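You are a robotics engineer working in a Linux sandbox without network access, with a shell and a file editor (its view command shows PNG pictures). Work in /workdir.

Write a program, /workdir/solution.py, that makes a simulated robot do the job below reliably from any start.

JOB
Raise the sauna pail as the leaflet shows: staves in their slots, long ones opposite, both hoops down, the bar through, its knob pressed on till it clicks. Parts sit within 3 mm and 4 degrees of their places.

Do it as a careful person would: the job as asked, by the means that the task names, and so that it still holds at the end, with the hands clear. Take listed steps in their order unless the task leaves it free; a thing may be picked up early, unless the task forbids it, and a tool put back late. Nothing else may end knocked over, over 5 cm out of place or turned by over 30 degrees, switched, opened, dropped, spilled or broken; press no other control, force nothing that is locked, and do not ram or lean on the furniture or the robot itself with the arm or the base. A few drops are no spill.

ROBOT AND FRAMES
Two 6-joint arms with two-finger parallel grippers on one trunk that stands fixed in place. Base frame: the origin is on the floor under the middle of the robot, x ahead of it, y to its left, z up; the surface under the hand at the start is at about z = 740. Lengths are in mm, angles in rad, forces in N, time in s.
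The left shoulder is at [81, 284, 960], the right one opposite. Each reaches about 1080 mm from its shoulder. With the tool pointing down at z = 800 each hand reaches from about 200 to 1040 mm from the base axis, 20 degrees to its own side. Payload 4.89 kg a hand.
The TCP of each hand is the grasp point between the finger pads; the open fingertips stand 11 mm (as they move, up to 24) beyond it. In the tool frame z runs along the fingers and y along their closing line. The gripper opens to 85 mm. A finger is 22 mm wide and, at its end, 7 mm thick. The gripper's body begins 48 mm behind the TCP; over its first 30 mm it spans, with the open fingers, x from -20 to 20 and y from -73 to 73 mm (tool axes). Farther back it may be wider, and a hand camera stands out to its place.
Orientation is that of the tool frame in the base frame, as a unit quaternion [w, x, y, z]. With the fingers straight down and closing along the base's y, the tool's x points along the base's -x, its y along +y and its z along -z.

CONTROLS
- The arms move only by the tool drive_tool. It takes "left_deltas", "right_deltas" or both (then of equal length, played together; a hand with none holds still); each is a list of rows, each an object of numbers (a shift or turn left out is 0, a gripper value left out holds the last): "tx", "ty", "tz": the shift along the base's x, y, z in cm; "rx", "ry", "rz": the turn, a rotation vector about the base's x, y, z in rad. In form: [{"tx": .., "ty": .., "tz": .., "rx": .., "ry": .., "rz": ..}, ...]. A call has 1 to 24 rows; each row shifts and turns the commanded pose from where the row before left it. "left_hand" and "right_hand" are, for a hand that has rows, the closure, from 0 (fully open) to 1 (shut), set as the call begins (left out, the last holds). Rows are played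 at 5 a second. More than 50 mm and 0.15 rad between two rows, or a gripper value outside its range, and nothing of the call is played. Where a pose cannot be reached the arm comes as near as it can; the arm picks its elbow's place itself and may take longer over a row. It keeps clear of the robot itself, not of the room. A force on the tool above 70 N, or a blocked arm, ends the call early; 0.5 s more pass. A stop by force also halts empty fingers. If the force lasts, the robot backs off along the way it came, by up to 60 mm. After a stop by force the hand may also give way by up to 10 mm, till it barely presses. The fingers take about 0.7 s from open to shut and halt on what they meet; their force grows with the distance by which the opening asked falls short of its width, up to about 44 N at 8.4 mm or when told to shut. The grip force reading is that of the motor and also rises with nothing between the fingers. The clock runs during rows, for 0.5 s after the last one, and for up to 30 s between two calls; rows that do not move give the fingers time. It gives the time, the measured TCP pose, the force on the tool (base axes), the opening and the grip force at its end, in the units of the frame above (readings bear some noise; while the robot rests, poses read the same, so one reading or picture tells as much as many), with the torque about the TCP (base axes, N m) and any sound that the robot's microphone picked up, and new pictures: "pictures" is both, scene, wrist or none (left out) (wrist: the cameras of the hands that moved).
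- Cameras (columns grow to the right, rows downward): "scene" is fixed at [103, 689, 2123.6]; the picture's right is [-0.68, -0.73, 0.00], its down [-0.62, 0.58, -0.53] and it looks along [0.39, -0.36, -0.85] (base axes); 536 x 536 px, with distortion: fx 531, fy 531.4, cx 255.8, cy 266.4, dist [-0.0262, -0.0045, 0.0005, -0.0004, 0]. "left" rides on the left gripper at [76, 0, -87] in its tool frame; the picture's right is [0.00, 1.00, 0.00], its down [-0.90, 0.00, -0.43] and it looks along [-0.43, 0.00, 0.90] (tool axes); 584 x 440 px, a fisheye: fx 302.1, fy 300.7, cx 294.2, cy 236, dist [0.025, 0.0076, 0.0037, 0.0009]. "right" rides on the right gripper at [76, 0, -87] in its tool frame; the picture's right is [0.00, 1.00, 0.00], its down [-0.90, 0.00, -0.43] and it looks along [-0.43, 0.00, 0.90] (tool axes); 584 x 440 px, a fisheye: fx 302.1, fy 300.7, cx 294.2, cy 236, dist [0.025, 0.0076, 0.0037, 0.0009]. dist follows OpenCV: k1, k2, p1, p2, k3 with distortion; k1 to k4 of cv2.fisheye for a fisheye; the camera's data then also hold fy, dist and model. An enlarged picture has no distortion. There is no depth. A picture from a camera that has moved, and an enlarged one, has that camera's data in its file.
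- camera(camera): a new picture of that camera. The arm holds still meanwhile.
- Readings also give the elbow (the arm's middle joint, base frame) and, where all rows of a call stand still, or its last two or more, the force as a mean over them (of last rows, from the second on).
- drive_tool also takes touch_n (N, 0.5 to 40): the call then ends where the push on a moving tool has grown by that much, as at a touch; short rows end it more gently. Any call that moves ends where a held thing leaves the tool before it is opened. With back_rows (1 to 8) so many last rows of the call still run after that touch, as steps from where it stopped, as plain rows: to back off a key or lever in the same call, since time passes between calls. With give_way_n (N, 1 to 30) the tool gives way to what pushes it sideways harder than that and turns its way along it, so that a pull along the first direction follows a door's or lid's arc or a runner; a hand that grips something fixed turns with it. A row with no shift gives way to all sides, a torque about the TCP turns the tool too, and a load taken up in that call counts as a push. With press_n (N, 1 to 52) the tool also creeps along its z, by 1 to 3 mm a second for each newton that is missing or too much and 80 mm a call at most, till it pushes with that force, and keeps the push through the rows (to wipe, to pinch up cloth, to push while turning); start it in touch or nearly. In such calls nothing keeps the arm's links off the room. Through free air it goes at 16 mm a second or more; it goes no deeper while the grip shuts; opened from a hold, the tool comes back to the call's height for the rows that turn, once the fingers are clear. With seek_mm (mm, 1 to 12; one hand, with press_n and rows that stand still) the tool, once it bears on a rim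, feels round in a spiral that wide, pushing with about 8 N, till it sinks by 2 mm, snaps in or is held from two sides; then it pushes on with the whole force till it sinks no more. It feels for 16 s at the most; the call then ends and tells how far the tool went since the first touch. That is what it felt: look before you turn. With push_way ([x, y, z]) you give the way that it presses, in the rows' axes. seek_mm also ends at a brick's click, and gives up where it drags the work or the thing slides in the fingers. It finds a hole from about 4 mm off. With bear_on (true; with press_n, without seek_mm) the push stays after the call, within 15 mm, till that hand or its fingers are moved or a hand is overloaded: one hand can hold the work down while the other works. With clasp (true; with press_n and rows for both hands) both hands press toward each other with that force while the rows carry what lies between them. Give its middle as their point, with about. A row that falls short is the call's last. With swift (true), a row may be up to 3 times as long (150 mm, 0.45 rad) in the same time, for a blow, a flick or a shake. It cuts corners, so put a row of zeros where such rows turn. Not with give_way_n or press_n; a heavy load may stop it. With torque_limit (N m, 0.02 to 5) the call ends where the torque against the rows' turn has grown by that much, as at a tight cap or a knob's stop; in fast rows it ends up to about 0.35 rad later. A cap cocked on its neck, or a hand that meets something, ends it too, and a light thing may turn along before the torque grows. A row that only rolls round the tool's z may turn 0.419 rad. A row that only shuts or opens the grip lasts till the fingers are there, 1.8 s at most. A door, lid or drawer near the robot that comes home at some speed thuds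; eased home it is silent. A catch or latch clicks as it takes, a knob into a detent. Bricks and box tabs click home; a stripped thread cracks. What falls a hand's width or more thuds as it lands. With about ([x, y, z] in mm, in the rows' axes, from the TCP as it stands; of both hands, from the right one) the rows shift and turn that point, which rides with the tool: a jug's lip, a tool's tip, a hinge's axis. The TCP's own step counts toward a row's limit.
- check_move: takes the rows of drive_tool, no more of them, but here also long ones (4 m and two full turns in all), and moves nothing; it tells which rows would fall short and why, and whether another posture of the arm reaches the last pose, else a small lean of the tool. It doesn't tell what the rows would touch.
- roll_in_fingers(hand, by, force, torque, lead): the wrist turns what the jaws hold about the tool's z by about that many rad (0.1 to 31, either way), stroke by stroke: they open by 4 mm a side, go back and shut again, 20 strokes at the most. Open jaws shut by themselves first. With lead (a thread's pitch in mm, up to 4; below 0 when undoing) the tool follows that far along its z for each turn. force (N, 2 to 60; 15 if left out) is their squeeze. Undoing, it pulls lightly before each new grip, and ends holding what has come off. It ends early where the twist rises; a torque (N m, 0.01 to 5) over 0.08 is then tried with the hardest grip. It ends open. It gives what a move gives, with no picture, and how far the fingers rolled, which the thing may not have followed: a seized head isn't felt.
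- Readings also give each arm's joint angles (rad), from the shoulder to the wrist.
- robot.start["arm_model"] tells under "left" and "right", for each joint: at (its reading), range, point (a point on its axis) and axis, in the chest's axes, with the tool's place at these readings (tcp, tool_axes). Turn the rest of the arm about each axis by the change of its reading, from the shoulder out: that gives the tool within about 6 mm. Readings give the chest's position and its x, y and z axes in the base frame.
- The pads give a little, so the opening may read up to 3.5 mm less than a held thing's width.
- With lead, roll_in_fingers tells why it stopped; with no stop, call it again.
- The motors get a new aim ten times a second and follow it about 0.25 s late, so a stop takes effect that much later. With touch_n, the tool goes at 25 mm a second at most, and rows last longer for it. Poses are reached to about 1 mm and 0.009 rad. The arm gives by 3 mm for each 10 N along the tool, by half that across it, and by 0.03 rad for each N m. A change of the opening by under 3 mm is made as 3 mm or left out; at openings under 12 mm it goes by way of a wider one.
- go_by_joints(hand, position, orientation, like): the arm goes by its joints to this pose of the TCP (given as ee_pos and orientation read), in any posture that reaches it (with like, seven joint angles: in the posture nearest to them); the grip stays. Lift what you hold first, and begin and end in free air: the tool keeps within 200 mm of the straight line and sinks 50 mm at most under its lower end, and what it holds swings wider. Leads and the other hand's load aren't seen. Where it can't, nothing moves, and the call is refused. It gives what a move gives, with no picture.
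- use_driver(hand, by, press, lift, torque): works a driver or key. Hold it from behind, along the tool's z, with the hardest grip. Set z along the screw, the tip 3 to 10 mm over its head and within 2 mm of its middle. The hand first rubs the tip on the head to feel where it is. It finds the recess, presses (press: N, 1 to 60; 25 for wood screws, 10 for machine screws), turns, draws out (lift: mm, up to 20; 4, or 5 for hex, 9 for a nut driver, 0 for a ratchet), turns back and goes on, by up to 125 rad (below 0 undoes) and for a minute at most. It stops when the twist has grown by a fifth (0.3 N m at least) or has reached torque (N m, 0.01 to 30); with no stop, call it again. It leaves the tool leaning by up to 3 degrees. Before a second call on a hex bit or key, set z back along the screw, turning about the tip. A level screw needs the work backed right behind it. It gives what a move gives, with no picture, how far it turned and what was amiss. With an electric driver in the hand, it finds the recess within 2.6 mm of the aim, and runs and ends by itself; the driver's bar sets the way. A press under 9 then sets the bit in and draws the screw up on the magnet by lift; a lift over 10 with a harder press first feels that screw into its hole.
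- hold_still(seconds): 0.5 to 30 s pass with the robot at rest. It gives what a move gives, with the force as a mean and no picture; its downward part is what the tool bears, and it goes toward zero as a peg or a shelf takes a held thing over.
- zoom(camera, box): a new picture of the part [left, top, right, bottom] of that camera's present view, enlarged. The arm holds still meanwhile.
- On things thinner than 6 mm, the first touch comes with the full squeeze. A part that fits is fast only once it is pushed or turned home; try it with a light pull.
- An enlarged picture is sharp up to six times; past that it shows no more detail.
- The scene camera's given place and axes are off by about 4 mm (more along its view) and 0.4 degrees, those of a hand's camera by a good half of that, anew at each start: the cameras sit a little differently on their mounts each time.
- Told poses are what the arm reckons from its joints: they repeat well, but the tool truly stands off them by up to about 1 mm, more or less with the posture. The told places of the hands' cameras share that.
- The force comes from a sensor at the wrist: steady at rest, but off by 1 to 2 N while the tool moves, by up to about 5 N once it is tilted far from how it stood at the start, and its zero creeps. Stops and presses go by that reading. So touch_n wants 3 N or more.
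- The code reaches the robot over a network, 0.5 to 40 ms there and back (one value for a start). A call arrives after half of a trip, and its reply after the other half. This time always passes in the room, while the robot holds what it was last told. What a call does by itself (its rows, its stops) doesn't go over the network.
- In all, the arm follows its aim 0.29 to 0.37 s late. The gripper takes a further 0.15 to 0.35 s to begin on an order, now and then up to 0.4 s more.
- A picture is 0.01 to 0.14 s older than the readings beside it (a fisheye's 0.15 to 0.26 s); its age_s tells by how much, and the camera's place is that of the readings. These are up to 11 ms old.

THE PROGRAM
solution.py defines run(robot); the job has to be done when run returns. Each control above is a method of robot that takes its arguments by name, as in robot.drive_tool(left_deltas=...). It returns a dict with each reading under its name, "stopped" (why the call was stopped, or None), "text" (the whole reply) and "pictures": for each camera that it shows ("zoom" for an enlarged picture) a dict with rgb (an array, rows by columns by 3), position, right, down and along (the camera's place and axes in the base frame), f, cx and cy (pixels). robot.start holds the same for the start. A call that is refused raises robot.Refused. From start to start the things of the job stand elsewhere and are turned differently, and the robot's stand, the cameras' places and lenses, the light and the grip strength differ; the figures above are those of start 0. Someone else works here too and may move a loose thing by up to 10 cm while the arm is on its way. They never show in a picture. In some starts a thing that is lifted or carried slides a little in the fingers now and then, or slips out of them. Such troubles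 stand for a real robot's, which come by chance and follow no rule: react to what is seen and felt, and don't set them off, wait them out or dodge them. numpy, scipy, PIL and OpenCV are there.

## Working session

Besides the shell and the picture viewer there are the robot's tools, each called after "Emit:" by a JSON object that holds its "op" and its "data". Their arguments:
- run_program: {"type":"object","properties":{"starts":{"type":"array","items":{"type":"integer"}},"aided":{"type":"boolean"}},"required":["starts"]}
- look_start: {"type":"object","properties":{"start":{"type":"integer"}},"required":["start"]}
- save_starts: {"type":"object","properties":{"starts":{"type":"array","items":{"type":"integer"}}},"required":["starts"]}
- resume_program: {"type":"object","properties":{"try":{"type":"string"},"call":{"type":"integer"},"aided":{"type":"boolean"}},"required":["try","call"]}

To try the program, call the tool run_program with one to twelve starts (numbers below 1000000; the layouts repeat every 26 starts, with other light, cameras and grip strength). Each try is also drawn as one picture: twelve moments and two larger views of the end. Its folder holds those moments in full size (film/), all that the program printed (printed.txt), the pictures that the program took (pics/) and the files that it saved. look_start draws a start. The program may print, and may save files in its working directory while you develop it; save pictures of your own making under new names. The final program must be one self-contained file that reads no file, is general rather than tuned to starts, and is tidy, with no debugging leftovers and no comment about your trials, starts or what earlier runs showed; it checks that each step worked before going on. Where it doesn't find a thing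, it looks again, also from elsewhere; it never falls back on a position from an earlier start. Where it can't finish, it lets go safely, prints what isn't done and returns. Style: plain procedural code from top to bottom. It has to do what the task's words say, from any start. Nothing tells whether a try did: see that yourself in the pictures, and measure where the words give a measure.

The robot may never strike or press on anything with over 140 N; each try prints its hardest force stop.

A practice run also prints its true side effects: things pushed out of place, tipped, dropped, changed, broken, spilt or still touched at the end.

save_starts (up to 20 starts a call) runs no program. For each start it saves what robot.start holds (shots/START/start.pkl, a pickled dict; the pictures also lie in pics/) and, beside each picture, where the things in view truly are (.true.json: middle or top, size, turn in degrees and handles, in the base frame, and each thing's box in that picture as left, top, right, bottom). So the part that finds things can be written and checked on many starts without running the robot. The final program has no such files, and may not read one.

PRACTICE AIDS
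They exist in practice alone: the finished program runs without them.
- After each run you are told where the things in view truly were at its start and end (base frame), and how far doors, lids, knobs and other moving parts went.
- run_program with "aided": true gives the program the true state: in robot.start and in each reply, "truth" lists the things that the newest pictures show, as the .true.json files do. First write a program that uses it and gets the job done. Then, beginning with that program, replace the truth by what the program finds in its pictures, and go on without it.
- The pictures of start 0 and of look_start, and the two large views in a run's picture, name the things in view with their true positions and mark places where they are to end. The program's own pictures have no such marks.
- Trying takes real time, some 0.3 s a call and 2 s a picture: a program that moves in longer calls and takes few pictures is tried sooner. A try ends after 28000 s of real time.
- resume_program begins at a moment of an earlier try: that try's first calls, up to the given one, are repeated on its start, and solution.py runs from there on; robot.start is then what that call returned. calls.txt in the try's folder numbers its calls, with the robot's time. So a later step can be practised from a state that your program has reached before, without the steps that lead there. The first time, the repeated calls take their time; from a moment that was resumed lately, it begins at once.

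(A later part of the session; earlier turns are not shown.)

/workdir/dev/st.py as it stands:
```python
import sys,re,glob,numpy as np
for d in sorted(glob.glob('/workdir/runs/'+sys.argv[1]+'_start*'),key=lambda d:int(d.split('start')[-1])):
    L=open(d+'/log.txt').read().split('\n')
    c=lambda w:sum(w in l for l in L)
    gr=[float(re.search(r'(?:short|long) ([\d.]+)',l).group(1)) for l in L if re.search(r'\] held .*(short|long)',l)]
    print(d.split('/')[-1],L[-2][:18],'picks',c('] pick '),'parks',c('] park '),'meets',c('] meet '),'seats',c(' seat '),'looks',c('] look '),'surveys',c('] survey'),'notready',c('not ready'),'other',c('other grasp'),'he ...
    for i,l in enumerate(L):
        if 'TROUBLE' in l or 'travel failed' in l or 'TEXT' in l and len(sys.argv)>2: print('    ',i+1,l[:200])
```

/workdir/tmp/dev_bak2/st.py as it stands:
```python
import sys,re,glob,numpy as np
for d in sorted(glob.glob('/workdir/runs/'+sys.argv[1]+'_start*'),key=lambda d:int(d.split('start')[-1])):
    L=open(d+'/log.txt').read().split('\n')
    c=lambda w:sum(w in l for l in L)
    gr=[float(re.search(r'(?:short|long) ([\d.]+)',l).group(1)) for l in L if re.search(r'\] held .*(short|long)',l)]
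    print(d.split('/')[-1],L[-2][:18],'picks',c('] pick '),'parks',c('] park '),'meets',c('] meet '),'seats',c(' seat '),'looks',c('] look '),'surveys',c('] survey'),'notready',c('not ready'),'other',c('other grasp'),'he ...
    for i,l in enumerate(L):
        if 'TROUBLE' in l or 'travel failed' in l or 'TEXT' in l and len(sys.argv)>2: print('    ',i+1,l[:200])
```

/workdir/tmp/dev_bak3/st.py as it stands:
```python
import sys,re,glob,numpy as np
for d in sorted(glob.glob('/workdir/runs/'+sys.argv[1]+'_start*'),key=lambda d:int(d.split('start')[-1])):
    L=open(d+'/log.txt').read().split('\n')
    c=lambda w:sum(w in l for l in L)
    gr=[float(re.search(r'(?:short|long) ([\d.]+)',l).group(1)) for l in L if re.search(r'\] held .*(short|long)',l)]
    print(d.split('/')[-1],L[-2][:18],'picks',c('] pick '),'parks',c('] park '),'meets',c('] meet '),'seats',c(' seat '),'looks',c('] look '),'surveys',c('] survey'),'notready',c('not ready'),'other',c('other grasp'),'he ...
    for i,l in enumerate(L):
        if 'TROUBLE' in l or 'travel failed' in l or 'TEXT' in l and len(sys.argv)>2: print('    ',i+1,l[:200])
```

Emit:
{"op": "run_program", "data": {"starts": [26,27,29,30,31,32,33,34,36,37]}}

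```text
start 26: the program ran to its end; ended at 1650 s after 1235 calls; force stops 0; side effects: none; picture: runs/018_start26/film.png
truly, at the start (base frame, mm): long stave middle [666.0, -106.0, 767.0], turned 95.0 degrees; short stave middle [739.0, -305.0, 747.0], turned 9.0 degrees; short stave middle [793.0, -315.0, 769.0], turned -155.0 degrees; short stave middle [921.0, 165.0, 747.0], turned 151.0 degrees; short stave middle [661.0, -398.0, 747.0], turned -125.0 degrees; short stave middle [831.0, 104.0, 771.0], turned -12.0 degrees; short stave middle [636.0, -27.0, 747.0], turned -96.0 degrees; short stave middle [929.0, -325.0, 747.0], turned 110.0 degrees; long stave middle [897.0, 234.0, 747.0], turned 19.0 degrees; short stave middle [944.0, 627.0, 747.0], turned -36.0 degrees; short stave middle [995.0, 343.0, 747.0], turned 173.0 degrees; short stave middle [954.0, 480.0, 747.0], turned -56.0 degrees; short stave middle [703.0, 475.0, 747.0], turned 15.0 degrees; short stave middle [903.0, 615.0, 747.0], turned -134.0 degrees; short stave middle [666.0, 539.0, 747.0], turned -108.0 degrees; short stave middle [895.0, 33.0, 747.0], turned -43.0 degrees
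truly, at the end (base frame, mm): long stave middle [759.0, 12.0, 846.0], turned -91.0 degrees; short stave middle [727.0, 21.0, 810.0], turned -113.0 degrees; short stave middle [791.0, 21.0, 810.0], turned -69.0 degrees; short stave middle [819.0, 38.0, 810.0], turned -46.0 degrees; short stave middle [838.0, 130.0, 810.0], turned 22.0 degrees; short stave middle [838.0, 65.0, 810.0], turned -23.0 degrees; short stave middle [820.0, 157.0, 811.0], turned 45.0 degrees; short stave middle [702.0, 159.0, 811.0], turned 134.0 degrees; long stave middle [761.0, 182.0, 846.0], turned 89.0 degrees; short stave middle [676.0, 100.0, 810.0], turned 179.0 degrees; short stave middle [700.0, 40.0, 810.0], turned -136.0 degrees; short stave middle [683.0, 132.0, 810.0], turned 156.0 degrees; short stave middle [729.0, 176.0, 811.0], turned 112.0 degrees; short stave middle [682.0, 67.0, 810.0], turned -158.0 degrees; short stave middle [844.0, 98.0, 810.0], turned 0.0 degrees; short stave middle [793.0, 175.0, 811.0], turned 67.0 degrees
Stopped, as the knob didn't find the bar's tip. Not done: knob, whole pail.

start 27: the program ran to its end; ended at 1652 s after 1187 calls; force stops 1, the hardest at 84 N; side effects: none; picture: runs/018_start27/film.png
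truly, at the start (base frame, mm): long stave middle [760.0, -291.0, 764.0], turned 90.0 degrees; short stave middle [823.0, -396.0, 769.0], turned -9.0 degrees; short stave middle [787.0, -640.0, 747.0], turned -117.0 degrees; short stave middle [868.0, -185.0, 747.0], turned 26.0 degrees; short stave middle [729.0, -266.0, 764.0], turned -73.0 degrees; short stave middle [528.0, -270.0, 747.0], turned 96.0 degrees; short stave middle [901.0, -502.0, 747.0], turned 13.0 degrees; short stave middle [873.0, -341.0, 747.0], turned 10.0 degrees; long stave middle [810.0, 415.0, 747.0], turned -36.0 degrees; short stave middle [911.0, 150.0, 747.0], turned -47.0 degrees; short stave middle [722.0, -17.0, 752.0], turned 91.0 degrees; short stave middle [878.0, -5.0, 747.0], turned 168.0 degrees; short stave middle [1022.0, 189.0, 747.0], turned -21.0 degrees; short stave middle [557.0, 359.0, 747.0], turned -139.0 degrees; short stave middle [671.0, 25.0, 747.0], turned 0.0 degrees; short stave middle [732.0, 332.0, 747.0], turned 134.0 degrees
truly, at the end (base frame, mm): long stave middle [711.0, -67.0, 846.0], turned 89.0 degrees; short stave middle [787.0, -118.0, 810.0], turned 22.0 degrees; short stave middle [650.0, -209.0, 810.0], turned -135.0 degrees; short stave middle [769.0, -91.0, 810.0], turned 45.0 degrees; short stave middle [794.0, -151.0, 810.0], turned -1.0 degrees; short stave middle [743.0, -73.0, 810.0], turned 67.0 degrees; short stave middle [651.0, -90.0, 810.0], turned 134.0 degrees; short stave middle [633.0, -117.0, 810.0], turned 157.0 degrees; long stave middle [709.0, -234.0, 846.0], turned -91.0 degrees; short stave middle [632.0, -181.0, 810.0], turned -158.0 degrees; short stave middle [678.0, -72.0, 810.0], turned 112.0 degrees; short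 stave middle [677.0, -227.0, 810.0], turned -114.0 degrees; short stave middle [626.0, -149.0, 810.0], turned 179.0 degrees; short stave middle [741.0, -228.0, 810.0], turned -67.0 degrees; short stave middle [769.0, -210.0, 810.0], turned -45.0 degrees; short stave middle [787.0, -183.0, 810.0], turned -23.0 degrees
The pail is raised.

start 29: the program ran to its end; ended at 1537 s after 1135 calls; force stops 0; side effects: none; picture: runs/018_start29/film.png
truly, at the start (base frame, mm): long stave middle [604.0, -371.0, 747.0], turned 105.0 degrees; short stave middle [880.0, -161.0, 747.0], turned -166.0 degrees; short stave middle [570.0, -336.0, 747.0], turned 131.0 degrees; short stave middle [653.0, -134.0, 762.0], turned -136.0 degrees; short stave middle [829.0, -30.0, 756.0], turned 142.0 degrees; short stave middle [849.0, 39.0, 747.0], turned 11.0 degrees; short stave middle [912.0, -376.0, 747.0], turned 106.0 degrees; short stave middle [710.0, -350.0, 747.0], turned -169.0 degrees; long stave middle [616.0, 184.0, 747.0], turned 54.0 degrees; short stave middle [935.0, 496.0, 747.0], turned -125.0 degrees; short stave middle [864.0, 115.0, 747.0], turned 47.0 degrees; short stave middle [719.0, 553.0, 747.0], turned 135.0 degrees; short stave middle [969.0, 292.0, 747.0], turned -97.0 degrees; short stave middle [604.0, 425.0, 747.0], turned 70.0 degrees; short stave middle [956.0, 390.0, 747.0], turned -108.0 degrees; short stave middle [890.0, 348.0, 755.0], turned 111.0 degrees
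truly, at the end (base frame, mm): long stave middle [711.0, 133.0, 846.0], turned 90.0 degrees; short stave middle [678.0, 128.0, 810.0], turned 112.0 degrees; short stave middle [788.0, 82.0, 810.0], turned 22.0 degrees; short stave middle [770.0, 109.0, 810.0], turned 45.0 degrees; short stave middle [770.0, -9.0, 810.0], turned -47.0 degrees; short stave middle [743.0, 128.0, 810.0], turned 67.0 degrees; short stave middle [633.0, 83.0, 810.0], turned 158.0 degrees; short stave middle [627.0, 51.0, 810.0], turned -180.0 degrees; long stave middle [710.0, -33.0, 846.0], turned -91.0 degrees; short stave middle [651.0, 110.0, 810.0], turned 135.0 degrees; short stave middle [742.0, -27.0, 810.0], turned -69.0 degrees; short stave middle [794.0, 50.0, 810.0], turned 0.0 degrees; short stave middle [651.0, -8.0, 810.0], turned -135.0 degrees; short stave middle [633.0, 19.0, 810.0], turned -158.0 degrees; short stave middle [678.0, -27.0, 810.0], turned -113.0 degrees; short stave middle [788.0, 18.0, 810.0], turned -23.0 degrees
The pail is raised.

start 30: the program ran to its end; ended at 235 s after 159 calls; force stops 0; side effects: none; picture: runs/018_start30/film.png
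truly, at the start (base frame, mm): long stave middle [865.0, -209.0, 747.0], turned -139.0 degrees; short stave middle [643.0, -386.0, 747.0], turned 177.0 degrees; short stave middle [843.0, -452.0, 747.0], turned -111.0 degrees; short stave middle [813.0, -85.0, 761.0], turned -101.0 degrees; short stave middle [902.0, -404.0, 747.0], turned -156.0 degrees; short stave middle [928.0, -217.0, 747.0], turned -137.0 degrees; short stave middle [671.0, -257.0, 757.0], turned -32.0 degrees; short stave middle [776.0, -85.0, 747.0], turned -87.0 degrees; long stave middle [623.0, 204.0, 755.0], turned -125.0 degrees; short stave middle [853.0, 126.0, 747.0], turned 5.0 degrees; short stave middle [785.0, -58.0, 761.0], turned 98.0 degrees; short stave middle [933.0, 349.0, 747.0], turned -29.0 degrees; short stave middle [580.0, 204.0, 748.0], turned -116.0 degrees; short stave middle [816.0, 306.0, 769.0], turned 68.0 degrees; short stave middle [815.0, 231.0, 769.0], turned 0.0 degrees; short stave middle [478.0, 109.0, 747.0], turned 33.0 degrees
truly, at the end (base frame, mm): long stave middle [865.0, -209.0, 747.0], turned -139.0 degrees; short stave middle [643.0, -386.0, 747.0], turned 177.0 degrees; short stave middle [843.0, -452.0, 747.0], turned -111.0 degrees; short stave middle [813.0, -85.0, 761.0], turned -101.0 degrees; short stave middle [902.0, -404.0, 747.0], turned -156.0 degrees; short stave middle [928.0, -217.0, 747.0], turned -137.0 degrees; short stave middle [671.0, -257.0, 757.0], turned -32.0 degrees; short stave middle [776.0, -85.0, 747.0], turned -87.0 degrees; long stave middle [710.0, 134.0, 846.0], turned 90.0 degrees; short stave middle [853.0, 126.0, 747.0], turned 5.0 degrees; short stave middle [860.0, 503.0, 760.0], turned 47.0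 degrees; short stave middle [933.0, 349.0, 747.0], turned -29.0 degrees; short stave middle [577.0, 209.0, 747.0], turned -114.0 degrees; short stave middle [816.0, 306.0, 769.0], turned 68.0 degrees; short stave middle [815.0, 231.0, 769.0], turned 0.0 degrees; short stave middle [478.0, 109.0, 747.0], turned 33.0 degrees
Stopped, as the arms found no way. Not done: 15 staves, wide hoop, narrow hoop, bar, knob, whole pail.

start 31: the program ran to its end; ended at 1852 s after 1403 calls; force stops 0; side effects: none; picture: runs/018_start31/film.png
truly, at the start (base frame, mm): long stave middle [645.0, -419.0, 747.0], turned -112.0 degrees; short stave middle [990.0, -375.0, 747.0], turned -67.0 degrees; short stave middle [847.0, -247.0, 765.0], turned 0.0 degrees; short stave middle [855.0, -500.0, 747.0], turned 40.0 degrees; short stave middle [912.0, -340.0, 747.0], turned 137.0 degrees; short stave middle [503.0, -451.0, 747.0], turned -7.0 degrees; short stave middle [706.0, -402.0, 747.0], turned -157.0 degrees; short stave middle [795.0, -124.0, 747.0], turned -102.0 degrees; long stave middle [777.0, 370.0, 768.0], turned 40.0 degrees; short stave middle [976.0, 303.0, 747.0], turned 11.0 degrees; short stave middle [715.0, 530.0, 747.0], turned 166.0 degrees; short stave middle [897.0, 265.0, 747.0], turned 130.0 degrees; short stave middle [822.0, 207.0, 769.0], turned -11.0 degrees; short stave middle [847.0, 319.0, 765.0], turned 0.0 degrees; short stave middle [850.0, 15.0, 755.0], turned -143.0 degrees; short stave middle [863.0, 45.0, 747.0], turned -130.0 degrees
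truly, at the end (base frame, mm): long stave middle [711.0, 83.0, 845.0], turned 90.0 degrees; short stave middle [651.0, -61.0, 810.0], turned -135.0 degrees; short stave middle [788.0, -34.0, 810.0], turned -22.0 degrees; short stave middle [633.0, 31.0, 810.0], turned 157.0 degrees; short stave middle [678.0, 76.0, 810.0], turned 112.0 degrees; short stave middle [770.0, 58.0, 810.0], turned 45.0 degrees; short stave middle [627.0, -1.0, 810.0], turned 180.0 degrees; short stave middle [743.0, 76.0, 810.0], turned 67.0 degrees; long stave middle [711.0, -85.0, 845.0], turned -90.0 degrees; short stave middle [633.0, -33.0, 810.0], turned -157.0 degrees; short stave middle [770.0, -61.0, 810.0], turned -45.0 degrees; short stave middle [651.0, 58.0, 810.0], turned 135.0 degrees; short stave middle [743.0, -79.0, 810.0], turned -68.0 degrees; short stave middle [794.0, -1.0, 810.0], turned 0.0 degrees; short stave middle [678.0, -79.0, 810.0], turned -112.0 degrees; short stave middle [788.0, 31.0, 810.0], turned 23.0 degrees
The pail is raised.

start 32: the program ran to its end; ended at 711 s after 480 calls; force stops 0; side effects: none; picture: runs/018_start32/film.png
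truly, at the start (base frame, mm): long stave middle [847.0, -273.0, 761.0], turned -143.0 degrees; short stave middle [925.0, -385.0, 761.0], turned 113.0 degrees; short stave middle [771.0, -254.0, 769.0], turned 171.0 degrees; short stave middle [711.0, -658.0, 747.0], turned -142.0 degrees; short stave middle [891.0, -406.0, 747.0], turned 134.0 degrees; short stave middle [553.0, -590.0, 747.0], turned 136.0 degrees; short stave middle [585.0, -219.0, 747.0], turned -169.0 degrees; short stave middle [954.0, -501.0, 747.0], turned -5.0 degrees; long stave middle [916.0, 157.0, 747.0], turned 14.0 degrees; short stave middle [867.0, 82.0, 756.0], turned -8.0 degrees; short stave middle [670.0, 15.0, 747.0], turned -56.0 degrees; short stave middle [846.0, -266.0, 747.0], turned 37.0 degrees; short stave middle [572.0, 280.0, 747.0], turned 125.0 degrees; short stave middle [694.0, 268.0, 747.0], turned -27.0 degrees; short stave middle [839.0, -38.0, 747.0], turned -87.0 degrees; short stave middle [878.0, 199.0, 747.0], turned 169.0 degrees
truly, at the end (base frame, mm): long stave middle [710.0, -234.0, 845.0], turned -89.0 degrees; short stave middle [925.0, -385.0, 761.0], turned 112.0 degrees; short stave middle [750.0, -372.0, 769.0], turned 180.0 degrees; short stave middle [711.0, -658.0, 747.0], turned -142.0 degrees; short stave middle [891.0, -406.0, 747.0], turned 134.0 degrees; short stave middle [553.0, -590.0, 747.0], turned 136.0 degrees; short stave middle [585.0, -219.0, 747.0], turned -169.0 degrees; short stave middle [954.0, -501.0, 747.0], turned -5.0 degrees; long stave middle [916.0, 157.0, 747.0], turned 14.0 degrees; short stave middle [867.0, 82.0, 756.0], turned -8.0 degrees; short stave middle [750.0, 69.0, 769.0], turned -180.0 degrees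; short stave middle [846.0, -266.0, 747.0], turned 38.0 degrees; short stave middle [572.0, 280.0, 747.0], turned 125.0 degrees; short stave middle [694.0, 268.0, 747.0], turned -27.0 degrees; short stave middle [839.0, -38.0, 747.0], turned -87.0 degrees; short stave middle [878.0, 199.0, 747.0], turned 169.0 degrees
Stopped, as no long stave was found that can be taken. Not done: 15 staves, wide hoop, narrow hoop, bar, knob, whole pail.

start 33: the program ran to its end; ended at 531 s after 379 calls; force stops 7, the hardest at 134 N; side effects: none; picture: runs/018_start33/film.png
truly, at the start (base frame, mm): long stave middle [867.0, -62.0, 776.0], turned 114.0 degrees; short stave middle [566.0, -323.0, 747.0], turned 172.0 degrees; short stave middle [854.0, -81.0, 765.0], turned -66.0 degrees; short stave middle [770.0, -76.0, 747.0], turned 22.0 degrees; short stave middle [690.0, -319.0, 747.0], turned 37.0 degrees; short stave middle [879.0, -64.0, 747.0], turned -7.0 degrees; short stave middle [756.0, -474.0, 747.0], turned 170.0 degrees; short stave middle [649.0, -495.0, 747.0], turned 103.0 degrees; long stave middle [798.0, 272.0, 769.0], turned 66.0 degrees; short stave middle [786.0, 548.0, 747.0], turned 22.0 degrees; short stave middle [652.0, 462.0, 747.0], turned -17.0 degrees; short stave middle [864.0, 83.0, 747.0], turned 48.0 degrees; short stave middle [770.0, 179.0, 750.0], turned 170.0 degrees; short stave middle [819.0, 427.0, 769.0], turned 89.0 degrees; short stave middle [884.0, 203.0, 747.0], turned -168.0 degrees; short stave middle [832.0, 174.0, 757.0], turned 158.0 degrees
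truly, at the end (base frame, mm): long stave middle [700.0, 134.0, 845.0], turned 97.0 degrees; short stave middle [566.0, -323.0, 747.0], turned 172.0 degrees; short stave middle [732.0, 132.0, 810.0], turned 74.0 degrees; short stave middle [790.0, -211.0, 769.0], turned 60.0 degrees; short stave middle [690.0, -319.0, 747.0], turned 37.0 degrees; short stave middle [873.0, -62.0, 747.0], turned 169.0 degrees; short stave middle [756.0, -474.0, 747.0], turned 170.0 degrees; short stave middle [649.0, -495.0, 747.0], turned 103.0 degrees; long stave middle [720.0, -33.0, 845.0], turned -82.0 degrees; short stave middle [786.0, 548.0, 747.0], turned 22.0 degrees; short stave middle [652.0, 462.0, 747.0], turned -17.0 degrees; short stave middle [872.0, -324.0, 747.0], turned 91.0 degrees; short stave middle [929.0, 510.0, 747.0], turned -150.0 degrees; short stave middle [819.0, 427.0, 769.0], turned 89.0 degrees; short stave middle [884.0, 203.0, 747.0], turned -168.0 degrees; short stave middle [929.0, 370.0, 747.0], turned 90.0 degrees
Stopped, as something lies beside the slot. Not done: 13 staves, wide hoop, narrow hoop, bar, knob, whole pail.

start 34: the program ran to its end; ended at 1298 s after 969 calls; force stops 0; side effects: none; picture: runs/018_start34/film.png
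truly, at the start (base frame, mm): long stave middle [654.0, -523.0, 747.0], turned 33.0 degrees; short stave middle [928.0, -99.0, 747.0], turned 164.0 degrees; short stave middle [733.0, -450.0, 747.0], turned 26.0 degrees; short stave middle [783.0, -566.0, 747.0], turned 18.0 degrees; short stave middle [923.0, -248.0, 747.0], turned 17.0 degrees; short stave middle [971.0, -524.0, 747.0], turned -87.0 degrees; short stave middle [897.0, 22.0, 747.0], turned -179.0 degrees; short stave middle [870.0, -23.0, 768.0], turned 17.0 degrees; long stave middle [866.0, 310.0, 769.0], turned 3.0 degrees; short stave middle [969.0, 282.0, 747.0], turned -158.0 degrees; short stave middle [967.0, 369.0, 747.0], turned 10.0 degrees; short stave middle [940.0, 120.0, 747.0], turned 175.0 degrees; short stave middle [685.0, 386.0, 747.0], turned -32.0 degrees; short stave middle [721.0, 222.0, 769.0], turned -159.0 degrees; short stave middle [966.0, 200.0, 747.0], turned 44.0 degrees; short stave middle [846.0, 129.0, 769.0], turned 3.0 degrees
truly, at the end (base frame, mm): long stave middle [760.0, 34.0, 845.0], turned 90.0 degrees; short stave middle [792.0, 27.0, 811.0], turned 68.0 degrees; short stave middle [837.0, -18.0, 810.0], turned 23.0 degrees; short stave middle [844.0, -50.0, 810.0], turned -1.0 degrees; short stave middle [727.0, 27.0, 810.0], turned 113.0 degrees; short stave middle [728.0, -128.0, 810.0], turned -112.0 degrees; short stave middle [792.0, -127.0, 811.0], turned -68.0 degrees; short stave middle [837.0, -82.0, 810.0], turned -23.0 degrees; long stave middle [760.0, -134.0, 845.0], turned -90.0 degrees; short stave middle [682.0, -18.0, 810.0], turned 157.0 degrees; short stave middle [700.0, 9.0, 810.0], turned 134.0 degrees; short stave middle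 [676.0, -50.0, 810.0], turned 180.0 degrees; short stave middle [682.0, -82.0, 810.0], turned -157.0 degrees; short stave middle [819.0, -109.0, 810.0], turned -45.0 degrees; short stave middle [701.0, -109.0, 810.0], turned -134.0 degrees; short stave middle [819.0, 9.0, 810.0], turned 46.0 degrees
The pail is raised.

start 36: the program ran to its end; ended at 1593 s after 1185 calls; force stops 0; side effects: none; picture: runs/018_start36/film.png
truly, at the start (base frame, mm): long stave middle [951.0, -345.0, 747.0], turned 13.0 degrees; short stave middle [866.0, -370.0, 754.0], turned 171.0 degrees; short stave middle [729.0, -540.0, 747.0], turned -113.0 degrees; short stave middle [873.0, 235.0, 747.0], turned -87.0 degrees; short stave middle [715.0, -422.0, 747.0], turned 14.0 degrees; short stave middle [838.0, -122.0, 747.0], turned -12.0 degrees; short stave middle [531.0, -471.0, 747.0], turned 109.0 degrees; short stave middle [848.0, -290.0, 764.0], turned 0.0 degrees; long stave middle [638.0, 167.0, 747.0], turned 166.0 degrees; short stave middle [871.0, 438.0, 747.0], turned -50.0 degrees; short stave middle [964.0, 328.0, 747.0], turned -47.0 degrees; short stave middle [663.0, 152.0, 753.0], turned 133.0 degrees; short stave middle [583.0, 200.0, 764.0], turned -100.0 degrees; short stave middle [789.0, 526.0, 747.0], turned -43.0 degrees; short stave middle [905.0, -31.0, 747.0], turned -3.0 degrees; short stave middle [892.0, 474.0, 747.0], turned -144.0 degrees
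truly, at the end (base frame, mm): long stave middle [709.0, -85.0, 845.0], turned -91.0 degrees; short stave middle [651.0, 58.0, 810.0], turned 135.0 degrees; short stave middle [626.0, -1.0, 810.0], turned 179.0 degrees; short stave middle [677.0, -78.0, 811.0], turned -112.0 degrees; short stave middle [678.0, 76.0, 810.0], turned 112.0 degrees; short stave middle [743.0, 76.0, 810.0], turned 67.0 degrees; short stave middle [787.0, -34.0, 810.0], turned -23.0 degrees; short stave middle [633.0, 31.0, 810.0], turned 157.0 degrees; long stave middle [711.0, 83.0, 845.0], turned 90.0 degrees; short stave middle [632.0, -33.0, 810.0], turned -157.0 degrees; short stave middle [794.0, -2.0, 810.0], turned 0.0 degrees; short stave middle [788.0, 30.0, 810.0], turned 23.0 degrees; short stave middle [742.0, -79.0, 810.0], turned -69.0 degrees; short stave middle [769.0, -61.0, 810.0], turned -46.0 degrees; short stave middle [770.0, 58.0, 810.0], turned 45.0 degrees; short stave middle [650.0, -60.0, 810.0], turned -135.0 degrees
The pail is raised.

start 37: the program ran to its end; ended at 709 s after 473 calls; force stops 0; side effects: none; picture: runs/018_start37/film.png
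truly, at the start (base frame, mm): long stave middle [1019.0, -498.0, 747.0], turned 47.0 degrees; short stave middle [679.0, -502.0, 747.0], turned -3.0 degrees; short stave middle [891.0, -517.0, 747.0], turned -91.0 degrees; short stave middle [686.0, -288.0, 756.0], turned -177.0 degrees; short stave middle [1003.0, -287.0, 747.0], turned -138.0 degrees; short stave middle [604.0, -515.0, 747.0], turned -172.0 degrees; short stave middle [1038.0, -271.0, 747.0], turned -138.0 degrees; short stave middle [936.0, -222.0, 747.0], turned 161.0 degrees; long stave middle [838.0, 332.0, 769.0], turned 9.0 degrees; short stave middle [706.0, 483.0, 747.0], turned 77.0 degrees; short stave middle [970.0, 392.0, 747.0], turned -87.0 degrees; short stave middle [838.0, -193.0, 747.0], turned -91.0 degrees; short stave middle [643.0, 380.0, 747.0], turned 98.0 degrees; short stave middle [932.0, 232.0, 747.0], turned 10.0 degrees; short stave middle [757.0, 396.0, 747.0], turned -9.0 degrees; short stave middle [892.0, 89.0, 747.0], turned 103.0 degrees
truly, at the end (base frame, mm): long stave middle [760.0, -134.0, 845.0], turned -91.0 degrees; short stave middle [679.0, -502.0, 747.0], turned -3.0 degrees; short stave middle [891.0, -517.0, 747.0], turned -91.0 degrees; short stave middle [792.0, 27.0, 810.0], turned 69.0 degrees; short stave middle [1003.0, -287.0, 747.0], turned -138.0 degrees; short stave middle [837.0, -18.0, 810.0], turned 22.0 degrees; short stave middle [1038.0, -271.0, 747.0], turned -138.0 degrees; short stave middle [936.0, -222.0, 747.0], turned 161.0 degrees; long stave middle [760.0, 34.0, 845.0], turned 89.0 degrees; short stave middle [706.0, 483.0, 747.0], turned 77.0 degrees; short stave middle [970.0, 392.0, 747.0], turned -87.0 degrees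; short stave middle [833.0, -169.0, 747.0], turned -74.0 degrees; short stave middle [819.0, 9.0, 810.0], turned 45.0 degrees; short stave middle [932.0, 232.0, 747.0], turned 10.0 degrees; short stave middle [757.0, 396.0, 747.0], turned -9.0 degrees; short stave middle [892.0, 89.0, 747.0], turned 103.0 degrees
Stopped, as no place to look from. Not done: 11 staves, wide hoop, narrow hoop, bar, knob, whole pail.
```

```bash
cd /workdir && python3 dev/st.py 018 | cut -c1-170 | awk '/TROUBLE/{ $2=""; } {print}' | sed 's/\[ *\([0-9.]*\)|[ 0-9]*|[ 0-9]*\]/\1/' | head -120
```

```text
018_start26 1650.2 picks 23 parks 1 meets 20 seats 20 looks 20 surveys 1 notready 1 other 0 heldgrade min/med 0.42 0.775
     126 428.1 travel failed left False [ 770.01 -130.73  914.05] [0.32 1.04 0.75 1.78 0.82 1.95] 296
127  428.1| 688| 79] TROUBLE the arms found no way
417  125] TROUBLE the knob didn't find the bar's tip
443  125] TROUBLE the knob didn't find the bar's tip
468  126] TROUBLE the knob didn't find the bar's tip
493  126] TROUBLE the knob didn't find the bar's tip
529  127] TROUBLE the knob isn't on the bar
559  130] TROUBLE the knob didn't find the bar's tip
585  131] TROUBLE the knob didn't find the bar's tip
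608  131] TROUBLE the knob didn't find the bar's tip
635  132] TROUBLE the knob didn't find the bar's tip
018_start27 1651.8 picks 26 parks 4 meets 20 seats 39 looks 27 surveys 1 notready 0 other 2 heldgrade min/med 0.62 0.79
52  177.6| 404| 63] TROUBLE the part didn't stay in the fingers
138  527.4| 779| 90] TROUBLE the part didn't stay in the fingers
197  718.7| 984| 106] TROUBLE the tenon didn't find its slot
221  751.3|1023| 107] TROUBLE the tenon didn't find its slot
248  788.1|1067| 107] TROUBLE the tenon didn't find its slot
278  830.4|1119| 107] TROUBLE the tenon didn't find its slot
018_start29 1537.3 picks 23 parks 1 meets 16 seats 36 looks 21 surveys 1 notready 0 other 0 heldgrade min/med 0.61 0.76
46  145.3| 361| 56] TROUBLE the fingers met something on their way down
79  269.7| 510| 69] TROUBLE the part isn't where it was
204  548.6| 787| 83] TROUBLE the tenon didn't find its slot
421  108] TROUBLE the tenon didn't find its slot
457  108] TROUBLE the tenon didn't find its slot
018_start30 234.9 picks 2 parks 9 meets 2 seats 1 looks 2 surveys 1 notready 0 other 0 heldgrade min/med 0.73 0.77
     59 185.6 travel failed left False [820.34 549.91 827.11] [-0.5   1.23  1.61  4.41  1.07 -0.  ] 122
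60  185.6| 440| 60] TROUBLE the arms found no way
     63 190.7 travel failed left False [840.34 549.91 827.11] [-0.48  1.24  1.55  4.36  1.09 -0.  ] 126
64  190.7| 446| 60] TROUBLE the arms found no way
     70 195.7 travel failed left False [840.34 549.91 827.11] [-0.48  1.24  1.55  4.36  1.09 -0.  ] 130
71  195.7| 451| 60] TROUBLE the arms found no way
     77 200.7 travel failed left False [840.34 549.91 827.11] [-0.48  1.24  1.55  4.36  1.09 -0.  ] 134
78  200.7| 457| 60] TROUBLE the arms found no way
     84 205.8 travel failed left False [840.34 549.91 827.11] [-0.48  1.24  1.55  4.36  1.09 -0.  ] 138
85  205.8| 463| 60] TROUBLE the arms found no way
     91 210.8 travel failed left False [840.34 549.91 827.11] [-0.48  1.24  1.55  4.36  1.09 -0.  ] 142
92  210.8| 468| 61] TROUBLE the arms found no way
     98 215.8 travel failed left False [840.34 549.91 827.11] [-0.48  1.24  1.55  4.36  1.09 -0.  ] 146
99  215.8| 474| 61] TROUBLE the arms found no way
     105 220.9 travel failed left False [840.34 549.91 827.11] [-0.48  1.24  1.55  4.36  1.09 -0.  ] 150
106  220.9| 479| 61] TROUBLE the arms found no way
     112 225.9 travel failed left False [840.34 549.91 827.11] [-0.48  1.24  1.55  4.36  1.09 -0.  ] 154
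113  225.9| 484| 61] TROUBLE the arms found no way
     115 226.9 travel failed left False [840.34 549.91 827.11] [-0.48  1.24  1.55  4.36  1.09 -0.  ] 155
018_start31 1852.0 picks 26 parks 2 meets 17 seats 28 looks 27 surveys 2 notready 0 other 0 heldgrade min/med 0.57 0.785
     75 245.3 travel failed right False [719.88 228.89 914.03] [ 0.43  1.01  0.97  2.35  0.73 -1.52] 171
76  245.3| 484| 67] TROUBLE the arms found no way
122  477.0| 746| 107] TROUBLE the part didn't stay in the fingers
143  566.4| 838| 115] TROUBLE the fingers met something on their way down
149  592.5| 864| 119] TROUBLE the fingers met something on their way down
185  715.6| 986| 127] TROUBLE the tenon didn't find its slot
259  800.1|1062| 127] TROUBLE the tenon didn't find its slot
593  165] TROUBLE the bar didn't find its hole
018_start32 711.2 picks 3 parks 2 meets 1 seats 1 looks 3 surveys 10 notready 0 other 0 heldgrade min/med 0.72 0.74
64  226.6| 512| 92] TROUBLE no long stave was found that can be taken
66  284.1| 590| 120] TROUBLE no long stave was found that can be taken
68  339.8| 671| 149] TROUBLE no long stave was found that can be taken
70  394.6| 758| 178] TROUBLE no long stave was found that can be taken
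72  449.8| 840| 209] TROUBLE no long stave was found that can be taken
74  506.5| 927| 242] TROUBLE no long stave was found that can be taken
76  564.2|1008| 274] TROUBLE no long stave was found that can be taken
78  621.5|1089| 306] TROUBLE no long stave was found that can be taken
80  678.7|1173| 338] TROUBLE no long stave was found that can be taken
018_start33 531.2 picks 7 parks 3 meets 4 seats 8 looks 7 surveys 1 notready 0 other 0 heldgrade min/med 0.6 0.7
151  427.3| 699| 75] TROUBLE the tenon didn't find its slot
155  440.3| 722| 75] TROUBLE something lies beside the slot
158  453.1| 737| 75] TROUBLE something lies beside the slot
161  465.0| 752| 76] TROUBLE something lies beside the slot
164  473.1| 762| 76] TROUBLE something lies beside the slot
167  484.8| 775| 76] TROUBLE something lies beside the slot
170  492.9| 785| 76] TROUBLE something lies beside the slot
173  505.7| 799| 76] TROUBLE something lies beside the slot
176  517.8| 813| 77] TROUBLE something lies beside the slot
018_start34 1298.1 picks 25 parks 1 meets 16 seats 16 looks 26 surveys 1 notready 0 other 0 heldgrade min/med 0.65 0.795
149  510.8| 781| 82] TROUBLE the part didn't stay in the fingers
267  950.9|1275| 113] TROUBLE the fingers met something on their way down
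273  978.0|1302| 116] TROUBLE the fingers met something on their way down
279  120] TROUBLE the fingers met something on their way down
018_start36 1593.0 picks 24 parks 2 meets 22 seats 16 looks 23 surveys 2 notready 2 other 1 heldgrade min/med 0.48 0.79
54  169.4| 406| 60] TROUBLE the part didn't stay in the fingers
     184 678.0 travel failed right False [640.57 229.63 914.01] [ 0.48  0.87  1.29  2.62  0.75 -0.67] 478
185  678.0| 960| 102] TROUBLE the arms found no way
487  163] TROUBLE the bar didn't find its hole
018_start37 709.2 picks 13 parks 0 meets 5 seats 5 looks 27 surveys 1 notready 0 other 0 heldgrade min/med 0.69 0.78
109  383.6| 627| 70] TROUBLE the part didn't stay in the fingers
116  428.3| 672| 77] TROUBLE the part didn't stay in the fingers
123  469.9| 714| 85] TROUBLE the part didn't stay in the fingers
130  513.1| 759| 93] TROUBLE the part didn't stay in the fingers
138  555.1| 800| 100] TROUBLE the part didn't stay in the fingers
145  598.3| 843| 109] TROUBLE the part didn't stay in the fingers
152  644.0| 888| 117] TROUBLE the part didn't stay in the fingers
159  689.2| 934| 127] TROUBLE the part didn't stay in the fingers
     161 699.6 travel failed right False [ 656.92 -159.14 1054.47] [ 0.23  0.23  1.67  2.23  1.64 -1.31] 470
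     163 702.0 travel failed right False [ 702.41  -56.07 1037.94] [ 0.46  0.68  0.94  1.52  1.97 -2.28] 471
164  702.0| 944| 128] TROUBLE no place to look from
```

```bash
cd /workdir && sed -n '15,200p' runs/018_start33/log.txt | grep -v "trim" | cut -c1-9,19-250 | grep -v "\] look\|\] slots\|\] thing\|\] survey" | cut -c1-210 | head -90
```

```text
[  39.9|  slots right 0.51 [711.68  51.48 764.98] 0.08334542424484269
[  39.9|  slots right 0.76 [709.44  46.42 764.88] 0.16794290156601754
[  39.9|  slots right 0.57 [712.43  48.36 764.78] 0.11633310302039794
[  39.9|  slots right 0.53 [707.35  50.25 764.91] 0.11533551394523064
[  39.9|  slots right 0.75 [709.32  46.91 762.83] 0.17561028722707298
[  39.9|  slots right 0.53 [708.66  51.46 764.97] 0.10566491807562782
[  39.9|  mount right [1.07 1.32 1.18] [-0.14  3.26  2.11] [709.85  49.26 764.01] [-0.38  0.62 -0.76] rms 0.24651130878904942
[  39.9|  slots right 0.51 [710.01  49.43 764.31] 0.08348903708277135
[  39.9|  slots right 0.77 [709.57  49.12 764.12] 0.16910130382145536
[  39.9|  slots right 0.57 [709.98  49.23 764.08] 0.11957149037655988
[  39.9|  slots right 0.51 [709.88  49.62 764.26] 0.1057643038153011
[  39.9|  slots right 0.74 [710.13  49.39 763.91] 0.17042606003476266
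[  39.9|  slots right 0.52 [709.96  49.   764.31] 0.09606772628605767
[  39.9|  mount right [1.08 1.3  1.18] [-0.2   3.22  2.11] [709.86  49.27 764.  ] [-0.4   0.62 -1.16] rms 0.25385007914368446
[  68.6|  fixed [(0.96, array([  74.  , -290.  ,   -2.16])), (0.7, array([ 74.  , 290.  ,  -2.16]))] easel 0.64 [208.    64.   -24.16] 0.0
[  68.6|  survey 15 [('s', 831.0, 174.0, 757.0, 0.84), ('s', 785.0, 548.0, 747.0, 0.84), ('l', 798.0, 271.0, 768.0, 0.83), ('s', 863.0, 82.0, 748.0, 0.81), ('s', 884.0, 202.0, 747.0, 0.78), ('s', 755.0, -474.0,
[  68.6|  thing bar 0.68 (array([534.3 , 148.99, 759.91]), array([ 0.  , -1.  ,  0.02])) [0.68 0.62 0.47 0.36]
[  68.6|  thing knob 0.73 (array([ 871.79, -410.65,  741.21]), array([-0.02, -0.  ,  1.  ])) [0.73 0.65 0.65 0.61]
[  68.6|  thing wide 0.76 (array([586.17, 316.83, 740.11]), array([ 0.01, -0.  ,  1.  ])) [0.76 0.47 0.  ]
[  68.6|  thing narrow 0.7 (array([ 635.04, -173.84,  738.94]), array([ 0., -0.,  1.])) [0.7  0.54 0.  ]
[  68.6|  === slot 4 long calls 61
[ 105.0|  look left [831.12 173.64] views 37 left 15 [('s', 863.0, 83.0, 747.0, 0.85), ('l', 798.0, 272.0, 768.0, 0.83), ('s', 832.0, 174.0, 757.0, 0.87), ('s', 884.0, 203.0, 747.0, 0.86), ('s', 770.0, 179.0, 7
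[ 105.0|  pick left short [831.62 174.22 757.26] 0.5 (np.float64(48.0), array([0., 0., 0.]), np.float64(5.5)) 55.0
[ 111.6|     check view 40 0.94 [-0.15  0.02 -0.26]
[ 116.0|     shut 34.9 [-0.2 -0.1  0.5]
[ 118.5|  park left [924.6  369.43 763.77]
[ 123.5|     touched left left 5.4 [ 0.5 -0.5  1.4]
[ 133.2|  look left [770.45 178.72] views 41 left 15 [('s', 769.0, 178.0, 748.0, 0.89), ('s', 863.0, 83.0, 747.0, 0.81), ('s', 884.0, 203.0, 746.0, 0.87), ('l', 798.0, 271.0, 774.0, 0.67)]
[ 133.2|  pick left short [769.34 178.31 747.5 ] 4.6 (np.float64(78.0), array([0., 0., 0.]), np.float64(5.5)) 46.0
[ 139.2|     check view 44 0.88 [ 0.75  0.55 -0.4 ]
[ 144.2|     shut 33.8 [0.  0.1 0.3]
[ 146.7|  park left [944.81 483.46 764.34]
[ 151.9|     touched left left 4.4 [-0.3  0.   1. ]
[ 165.1|  look left [866.59 -62.62] views 45 left 15 [('l', 867.0, -62.0, 776.0, 0.86), ('s', 769.0, -76.0, 746.0, 0.75), ('s', 853.0, -81.0, 765.0, 0.77)]
[ 165.1|  pick right long [866.75 -61.63 775.83] 1.0 (np.float64(78.0), array([-12.,   0.,   0.]), np.float64(3.5)) 55.0
[ 174.7|     check view 48 0.88 [-0.43 -0.26  0.59]
[ 179.1|     shut 34.9 [0.1 0.2 0.4]
[ 181.6|  meet right [ 639.82 -180.57  914.16] [-0.65  0.38 -0.66] [ 0.33 -0.6  -0.73] grasp [ -1.5   0.  174. ] [ 0.  0. -1.] 11.0
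[ 184.8|  held right left views 49 long 0.85 [ 1.46 -2.07  0.27] [-0.97 -0.15  2.96] w 34.9
[ 189.8|     taken 10.4 [-1.5  1.5 -0.6] [-0.1 -0.6 -0.7]
[ 198.0|  held left left views 51 long 0.8 [ 2.99  0.45 -1.16] [ 0.35 -0.72  0.96] w 10.1
[ 208.6|     seat 4 (0, 0) lag [-0.62 -0.4   0.  ] at [-0.62  0.11 -1.51] force [ 0.6  -0.29  5.6 ] 10.4
[ 213.2|     stands 4 views 53 [(0.87, [-0.3, 0.3, -0.6]), (0.84, [-0.3, -0.2, -1.8]), (0.9, [-2.2, 0.6, 0.7])]
[ 213.2|  === slot 12 long calls 141
[ 220.7|  look right [769.4  -76.22] views 55 left 14 [('s', 770.0, -77.0, 748.0, 0.83), ('s', 855.0, -83.0, 764.0, 0.83)]
[ 220.7|  pick right short [769.79 -76.53 748.06] 0.9 (np.float64(28.0), array([0., 0., 0.]), np.float64(5.5)) 55.0
[ 225.8|     check view 58 0.93 [ 0.21 -0.08 -0.02]
[ 230.6|     shut 34.9 [-0.1 -0.2 -0.1]
[ 233.1|  park right [ 799.76 -193.34  786.92]
[ 237.7|     touched right left 6.1 [-0.6  0.6  0.6]
[ 247.0|  look left [798.28 270.74] views 59 left 14 [('l', 798.0, 272.0, 769.0, 0.85), ('s', 929.0, 370.0, 745.0, 0.79), ('s', 884.0, 203.0, 747.0, 0.84)]
[ 247.0|  pick left long [797.93 271.61 768.95] 0.5 (np.float64(78.0), array([0., 0., 0.]), np.float64(5.5)) 55.0
[ 252.6|     check view 62 0.91 [0.3  0.48 0.27]
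[ 257.6|     shut 34.9 [ 0.1 -0.3  0.9]
[ 260.1|  meet left [719.82 279.43 914.16] [-0.33 -0.57 -0.75] [ 0.34  0.66 -0.67] grasp [ -1.5   0.  174. ] [ 0.  0. -1.] 11.0
[ 262.9|  held left right views 63 long 0.86 [ 0.16 -0.3   0.39] [ 0.1  -0.12 -0.95] w 34.9
[ 267.9|     taken 10.4 [ 0.1 -2.3 -0.9] [-0.3  1.3 -0.2]
[ 275.1|  held right right views 65 long 0.84 [ 3.55 -0.3  -0.42] [-0.21 -0.81 -1.32] w 10.1
[ 284.6|     seat 12 (0, 0) lag [-0.94 -1.18  0.  ] at [ 0.14 -0.21 -0.49] force [-0.3 -0.1  4.8] 10.4
[ 289.6|     stands 12 views 67 [(0.87, [0.0, -0.4, 0.5]), (0.8, [0.0, 0.2, -0.7]), (0.93, [-0.9, -0.5, 1.1])]
[ 289.6|  === slot 3 short calls 198
[ 298.1|  look right [854.6  -82.75] views 69 left 13 [('s', 855.0, -83.0, 764.0, 0.82)]
[ 298.1|  pick right short [854.59 -82.65 764.16] 0.7 (np.float64(48.0), array([0., 0., 0.]), np.float64(9.0)) 55.0
[ 304.8|     check view 72 0.84 [ 0.37 -0.48 -0.31]
[ 309.2|     shut 34.9 [0.1 0.3 2.1]
[ 311.7|  meet right [719.82 279.43 914.16] [-0.1   0.78 -0.62] [ 0.35 -0.63 -0.69] grasp [ -1.5   -1.69 105.  ] [ 0.    0.14 -0.99] 11.0
[ 316.7|  held right left views 73 short 0.86 [ 1.09 -0.55  0.56] [ 0.21 -1.95  1.71] w 34.9
[ 321.6|     taken 10.4 [ 0.   1.2 -0.1] [-0.7 -0.7 -1.4]
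[ 326.6|  held left left views 75 short 0.76 [0.03 0.58 0.97] [-0.28 -0.    0.37] w 10.4
[ 336.4|     touched left left 3.7 [-0.4 -0.2  0.7]
[ 336.4|     seat 3 (0, 0) lag [-1.02  0.29  0.  ] at [-0.2   0.25 -0.32] force [-0.34  0.29  0.7 ] 10.4
[ 341.0|     stands 3 views 77 [(0.75, [-0.6, 0.4, -0.7]), (0.58, [-0.6, 0.8, 0.0]), (0.87, [-1.0, 0.3, -0.3])]
[ 341.0|  === slot 13 short calls 237
[ 349.5|  look left [862.93  82.62] views 79 left 12 [('s', 863.0, 83.0, 747.0, 0.89)]
[ 349.5|  pick left short [863.36  83.04 746.82] 0.6 (np.float64(48.0), array([0., 0., 0.]), np.float64(5.5)) 55.0
[ 354.6|     check view 82 0.93 [-0.06  0.03 -0.15]
[ 359.0|     shut 34.6 [ 0.5  0.1 -0.2]
[ 361.5|  meet left [ 719.82 -180.57  914.16] [-0.16 -0.78 -0.61] [ 0.46  0.49 -0.74] grasp [ -1.5    1.69 105.  ] [ 0.   -0.14 -0.99] 11.0
[ 369.2|  held left right views 83 short 0.87 [ 0.57  0.57 -0.09] [-0.07 -0.05 -1.8 ] w 34.6
[ 374.1|     taken 10.4 [ 0.  -0.4 -0.5] [-1.  -0.1 -1.4]
[ 379.8|  held right right views 85 short 0.74 [ 1.05 -0.86 -0.93] [-0.18  0.12 -3.1 ] w 10.4
[ 388.0|     touched right left 15.0 [ 0.7 -0.2  0.6]
[ 388.0|        push 12.0 [ 0.41 -0.31 10.96] [0.45 0.57 0.6 ]
[ 389.1|     touched right left 14.9 [-0.1  0.   1.2]
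[ 389.1|        push 18.0 [ 0.54 -0.31 10.97] [-0.04 -0.09  1.2 ]
[ 390.5|     touched right left 16.0 [0.2 0.1 1. ]
[ 390.5|        push 25.0 [ 0.41  0.29 10.87] [-0.02  0.22  1.  ]
[ 392.1|     touched right left 15.4 [ 1.5  0.7 -3.5]
[ 392.1|     seat 13 (0, 0) lag [-0.69 -0.61  0.  ] at [0.12 1.62 8.87] force [-0.08  1.66 -3.5 ] 10.4
[ 395.7|     touched right left 13.6 [ 1.1 -0.9 -0.4]
```

```bash
cd /workdir && cat > dev/lg.sh <<'EOF'
#!/bin/bash
# lg.sh RUN START FROM TO [width] : log lines, compact
sed -n "$3,$4p" /workdir/runs/$1_start$2/log.txt | sed -E 's/^\[ *([0-9]+)\.[0-9]\|[ 0-9]*\|[ 0-9]*\]/\1/; s/np\.float64//g; s/array//g; s/  +/ /g' | cut -c1-${5:-170}
EOF
chmod +x dev/lg.sh; dev/lg.sh 018 33 112 158 200 | grep -v " trim"; ls runs/018_start33 | head -5; ls runs/018_start33/film
```

```text
390 push 25.0 [ 0.41 0.29 10.87] [-0.02 0.22 1. ]
392 touched right left 15.4 [ 1.5 0.7 -3.5]
392 seat 13 (0, 0) lag [-0.69 -0.61 0. ] at [0.12 1.62 8.87] force [-0.08 1.66 -3.5 ] 10.4
395 touched right left 13.6 [ 1.1 -0.9 -0.4]
395 push 12.0 [2.57 1.42 9.52] [ 1.25 0.68 -0.4 ]
396 touched right left 13.3 [ 1.5 -0.9 0.4]
396 push 18.0 [2.33 1.35 9.43] [1.4 1.05 0.4 ]
398 touched right left 14.5 [ 1.2 -1.1 1.2]
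398 push 25.0 [2.43 1.36 9.44] [1.47 0.69 1.2 ]
399 touched right left 15.5 [ 3.3 -1. 0.7]
399 seat 13 (0, 2) lag [0. 0. 0.] at [2.06 3.11 8.91] force [2.18 2.67 0.7 ] 10.4
403 touched right left 13.4 [ 3.5 -1.6 -0.4]
403 push 12.0 [ 2.03 -1.48 9.41] [ 2.81 2.63 -0.4 ]
404 touched right left 13.1 [ 3.9 -2. 1.2]
404 push 18.0 [ 2.08 -1.69 9.23] [3.33 2.85 1.2 ]
405 touched right left 14.0 [ 3. -0.3 1.5]
405 push 25.0 [ 1.93 -1.75 8.94] [1.42 2.66 1.5 ]
407 touched right left 15.4 [ 1. -0.4 1.1]
407 seat 13 (0, -2) lag [0. 0. 0.] at [ 2.06 -1.87 8.95] force [0.75 0.77 1.1 ] 10.4
411 touched right left 13.3 [ 1.8 -0.9 0.4]
411 push 12.0 [-0.51 1.48 9.18] [1.52 1.32 0.4 ]
412 touched right left 13.0 [ 1.5 -1.6 1.2]
412 push 18.0 [-0.55 1.86 9.08] [2.05 0.78 1.2 ]
413 touched right left 13.9 [ 2.8 -0.6 0.7]
413 push 25.0 [-0.83 2.74 8.78] [1.62 2.36 0.7 ]
415 touched right left 14.9 [ 3.6 -0.6 2.2]
415 seat 13 (-1.8, 0) lag [0. 0. 0.] at [-0.74 3.91 8.38] force [1.92 3.1 2.2 ] 10.4
418 touched right left 13.1 [ 3.6 -0.3 1.8]
418 push 12.0 [ 2.08 -1.97 9. ] [1.64 3.22 1.8 ]
420 touched right left 12.8 [ 1.9 -1. 0.8]
420 push 18.0 [ 1.98 -1.95 8.91] [1.65 1.38 0.8 ]
421 touched right left 14.0 [ 1.3 -1.1 2. ]
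421 push 25.0 [ 1.94 -1.81 8.91] [1.51 0.78 2. ]
423 touched right left 15.3 [ 1.7 -0.7 2.3]
423 seat 13 (1.8, 0) lag [0. 0. 0.] at [ 1.77 -1.41 8.8 ] force [1.29 1.31 2.3 ] 10.4
427 TROUBLE the tenon didn't find its slot
436 TEXT ['heard: thud, thud'] {'swift': True, 'left_hand': 0.0}
436 held right right views 87 short 0.66 [0.69 1.8 1.16] [ 1.15 -0.24 1.54] w 10.4
439 TEXT ['stopped in row 5 (right hand): the force on the tool passed its limit at 84 N (the readings are from after the stop); the commanded pose is now the measured one'] {}
440 TROUBLE something lies beside the slot
448 held right right views 89 short 0.61 [-0.86 0.05 0.71] [-0.02 0.15 0.33] w 10.4
451 touched right left 31.9 [-0.2 0. 1.7]
453 TROUBLE something lies beside the slot
calls.txt
film
film.png
log.txt
pics
00_0s.png
01_25s.png
02_43s.png
03_101s.png
04_133s.png
05_161s.png
06_202s.png
07_238s.png
08_296s.png
09_369s.png
10_436s.png
11_531s.png
```

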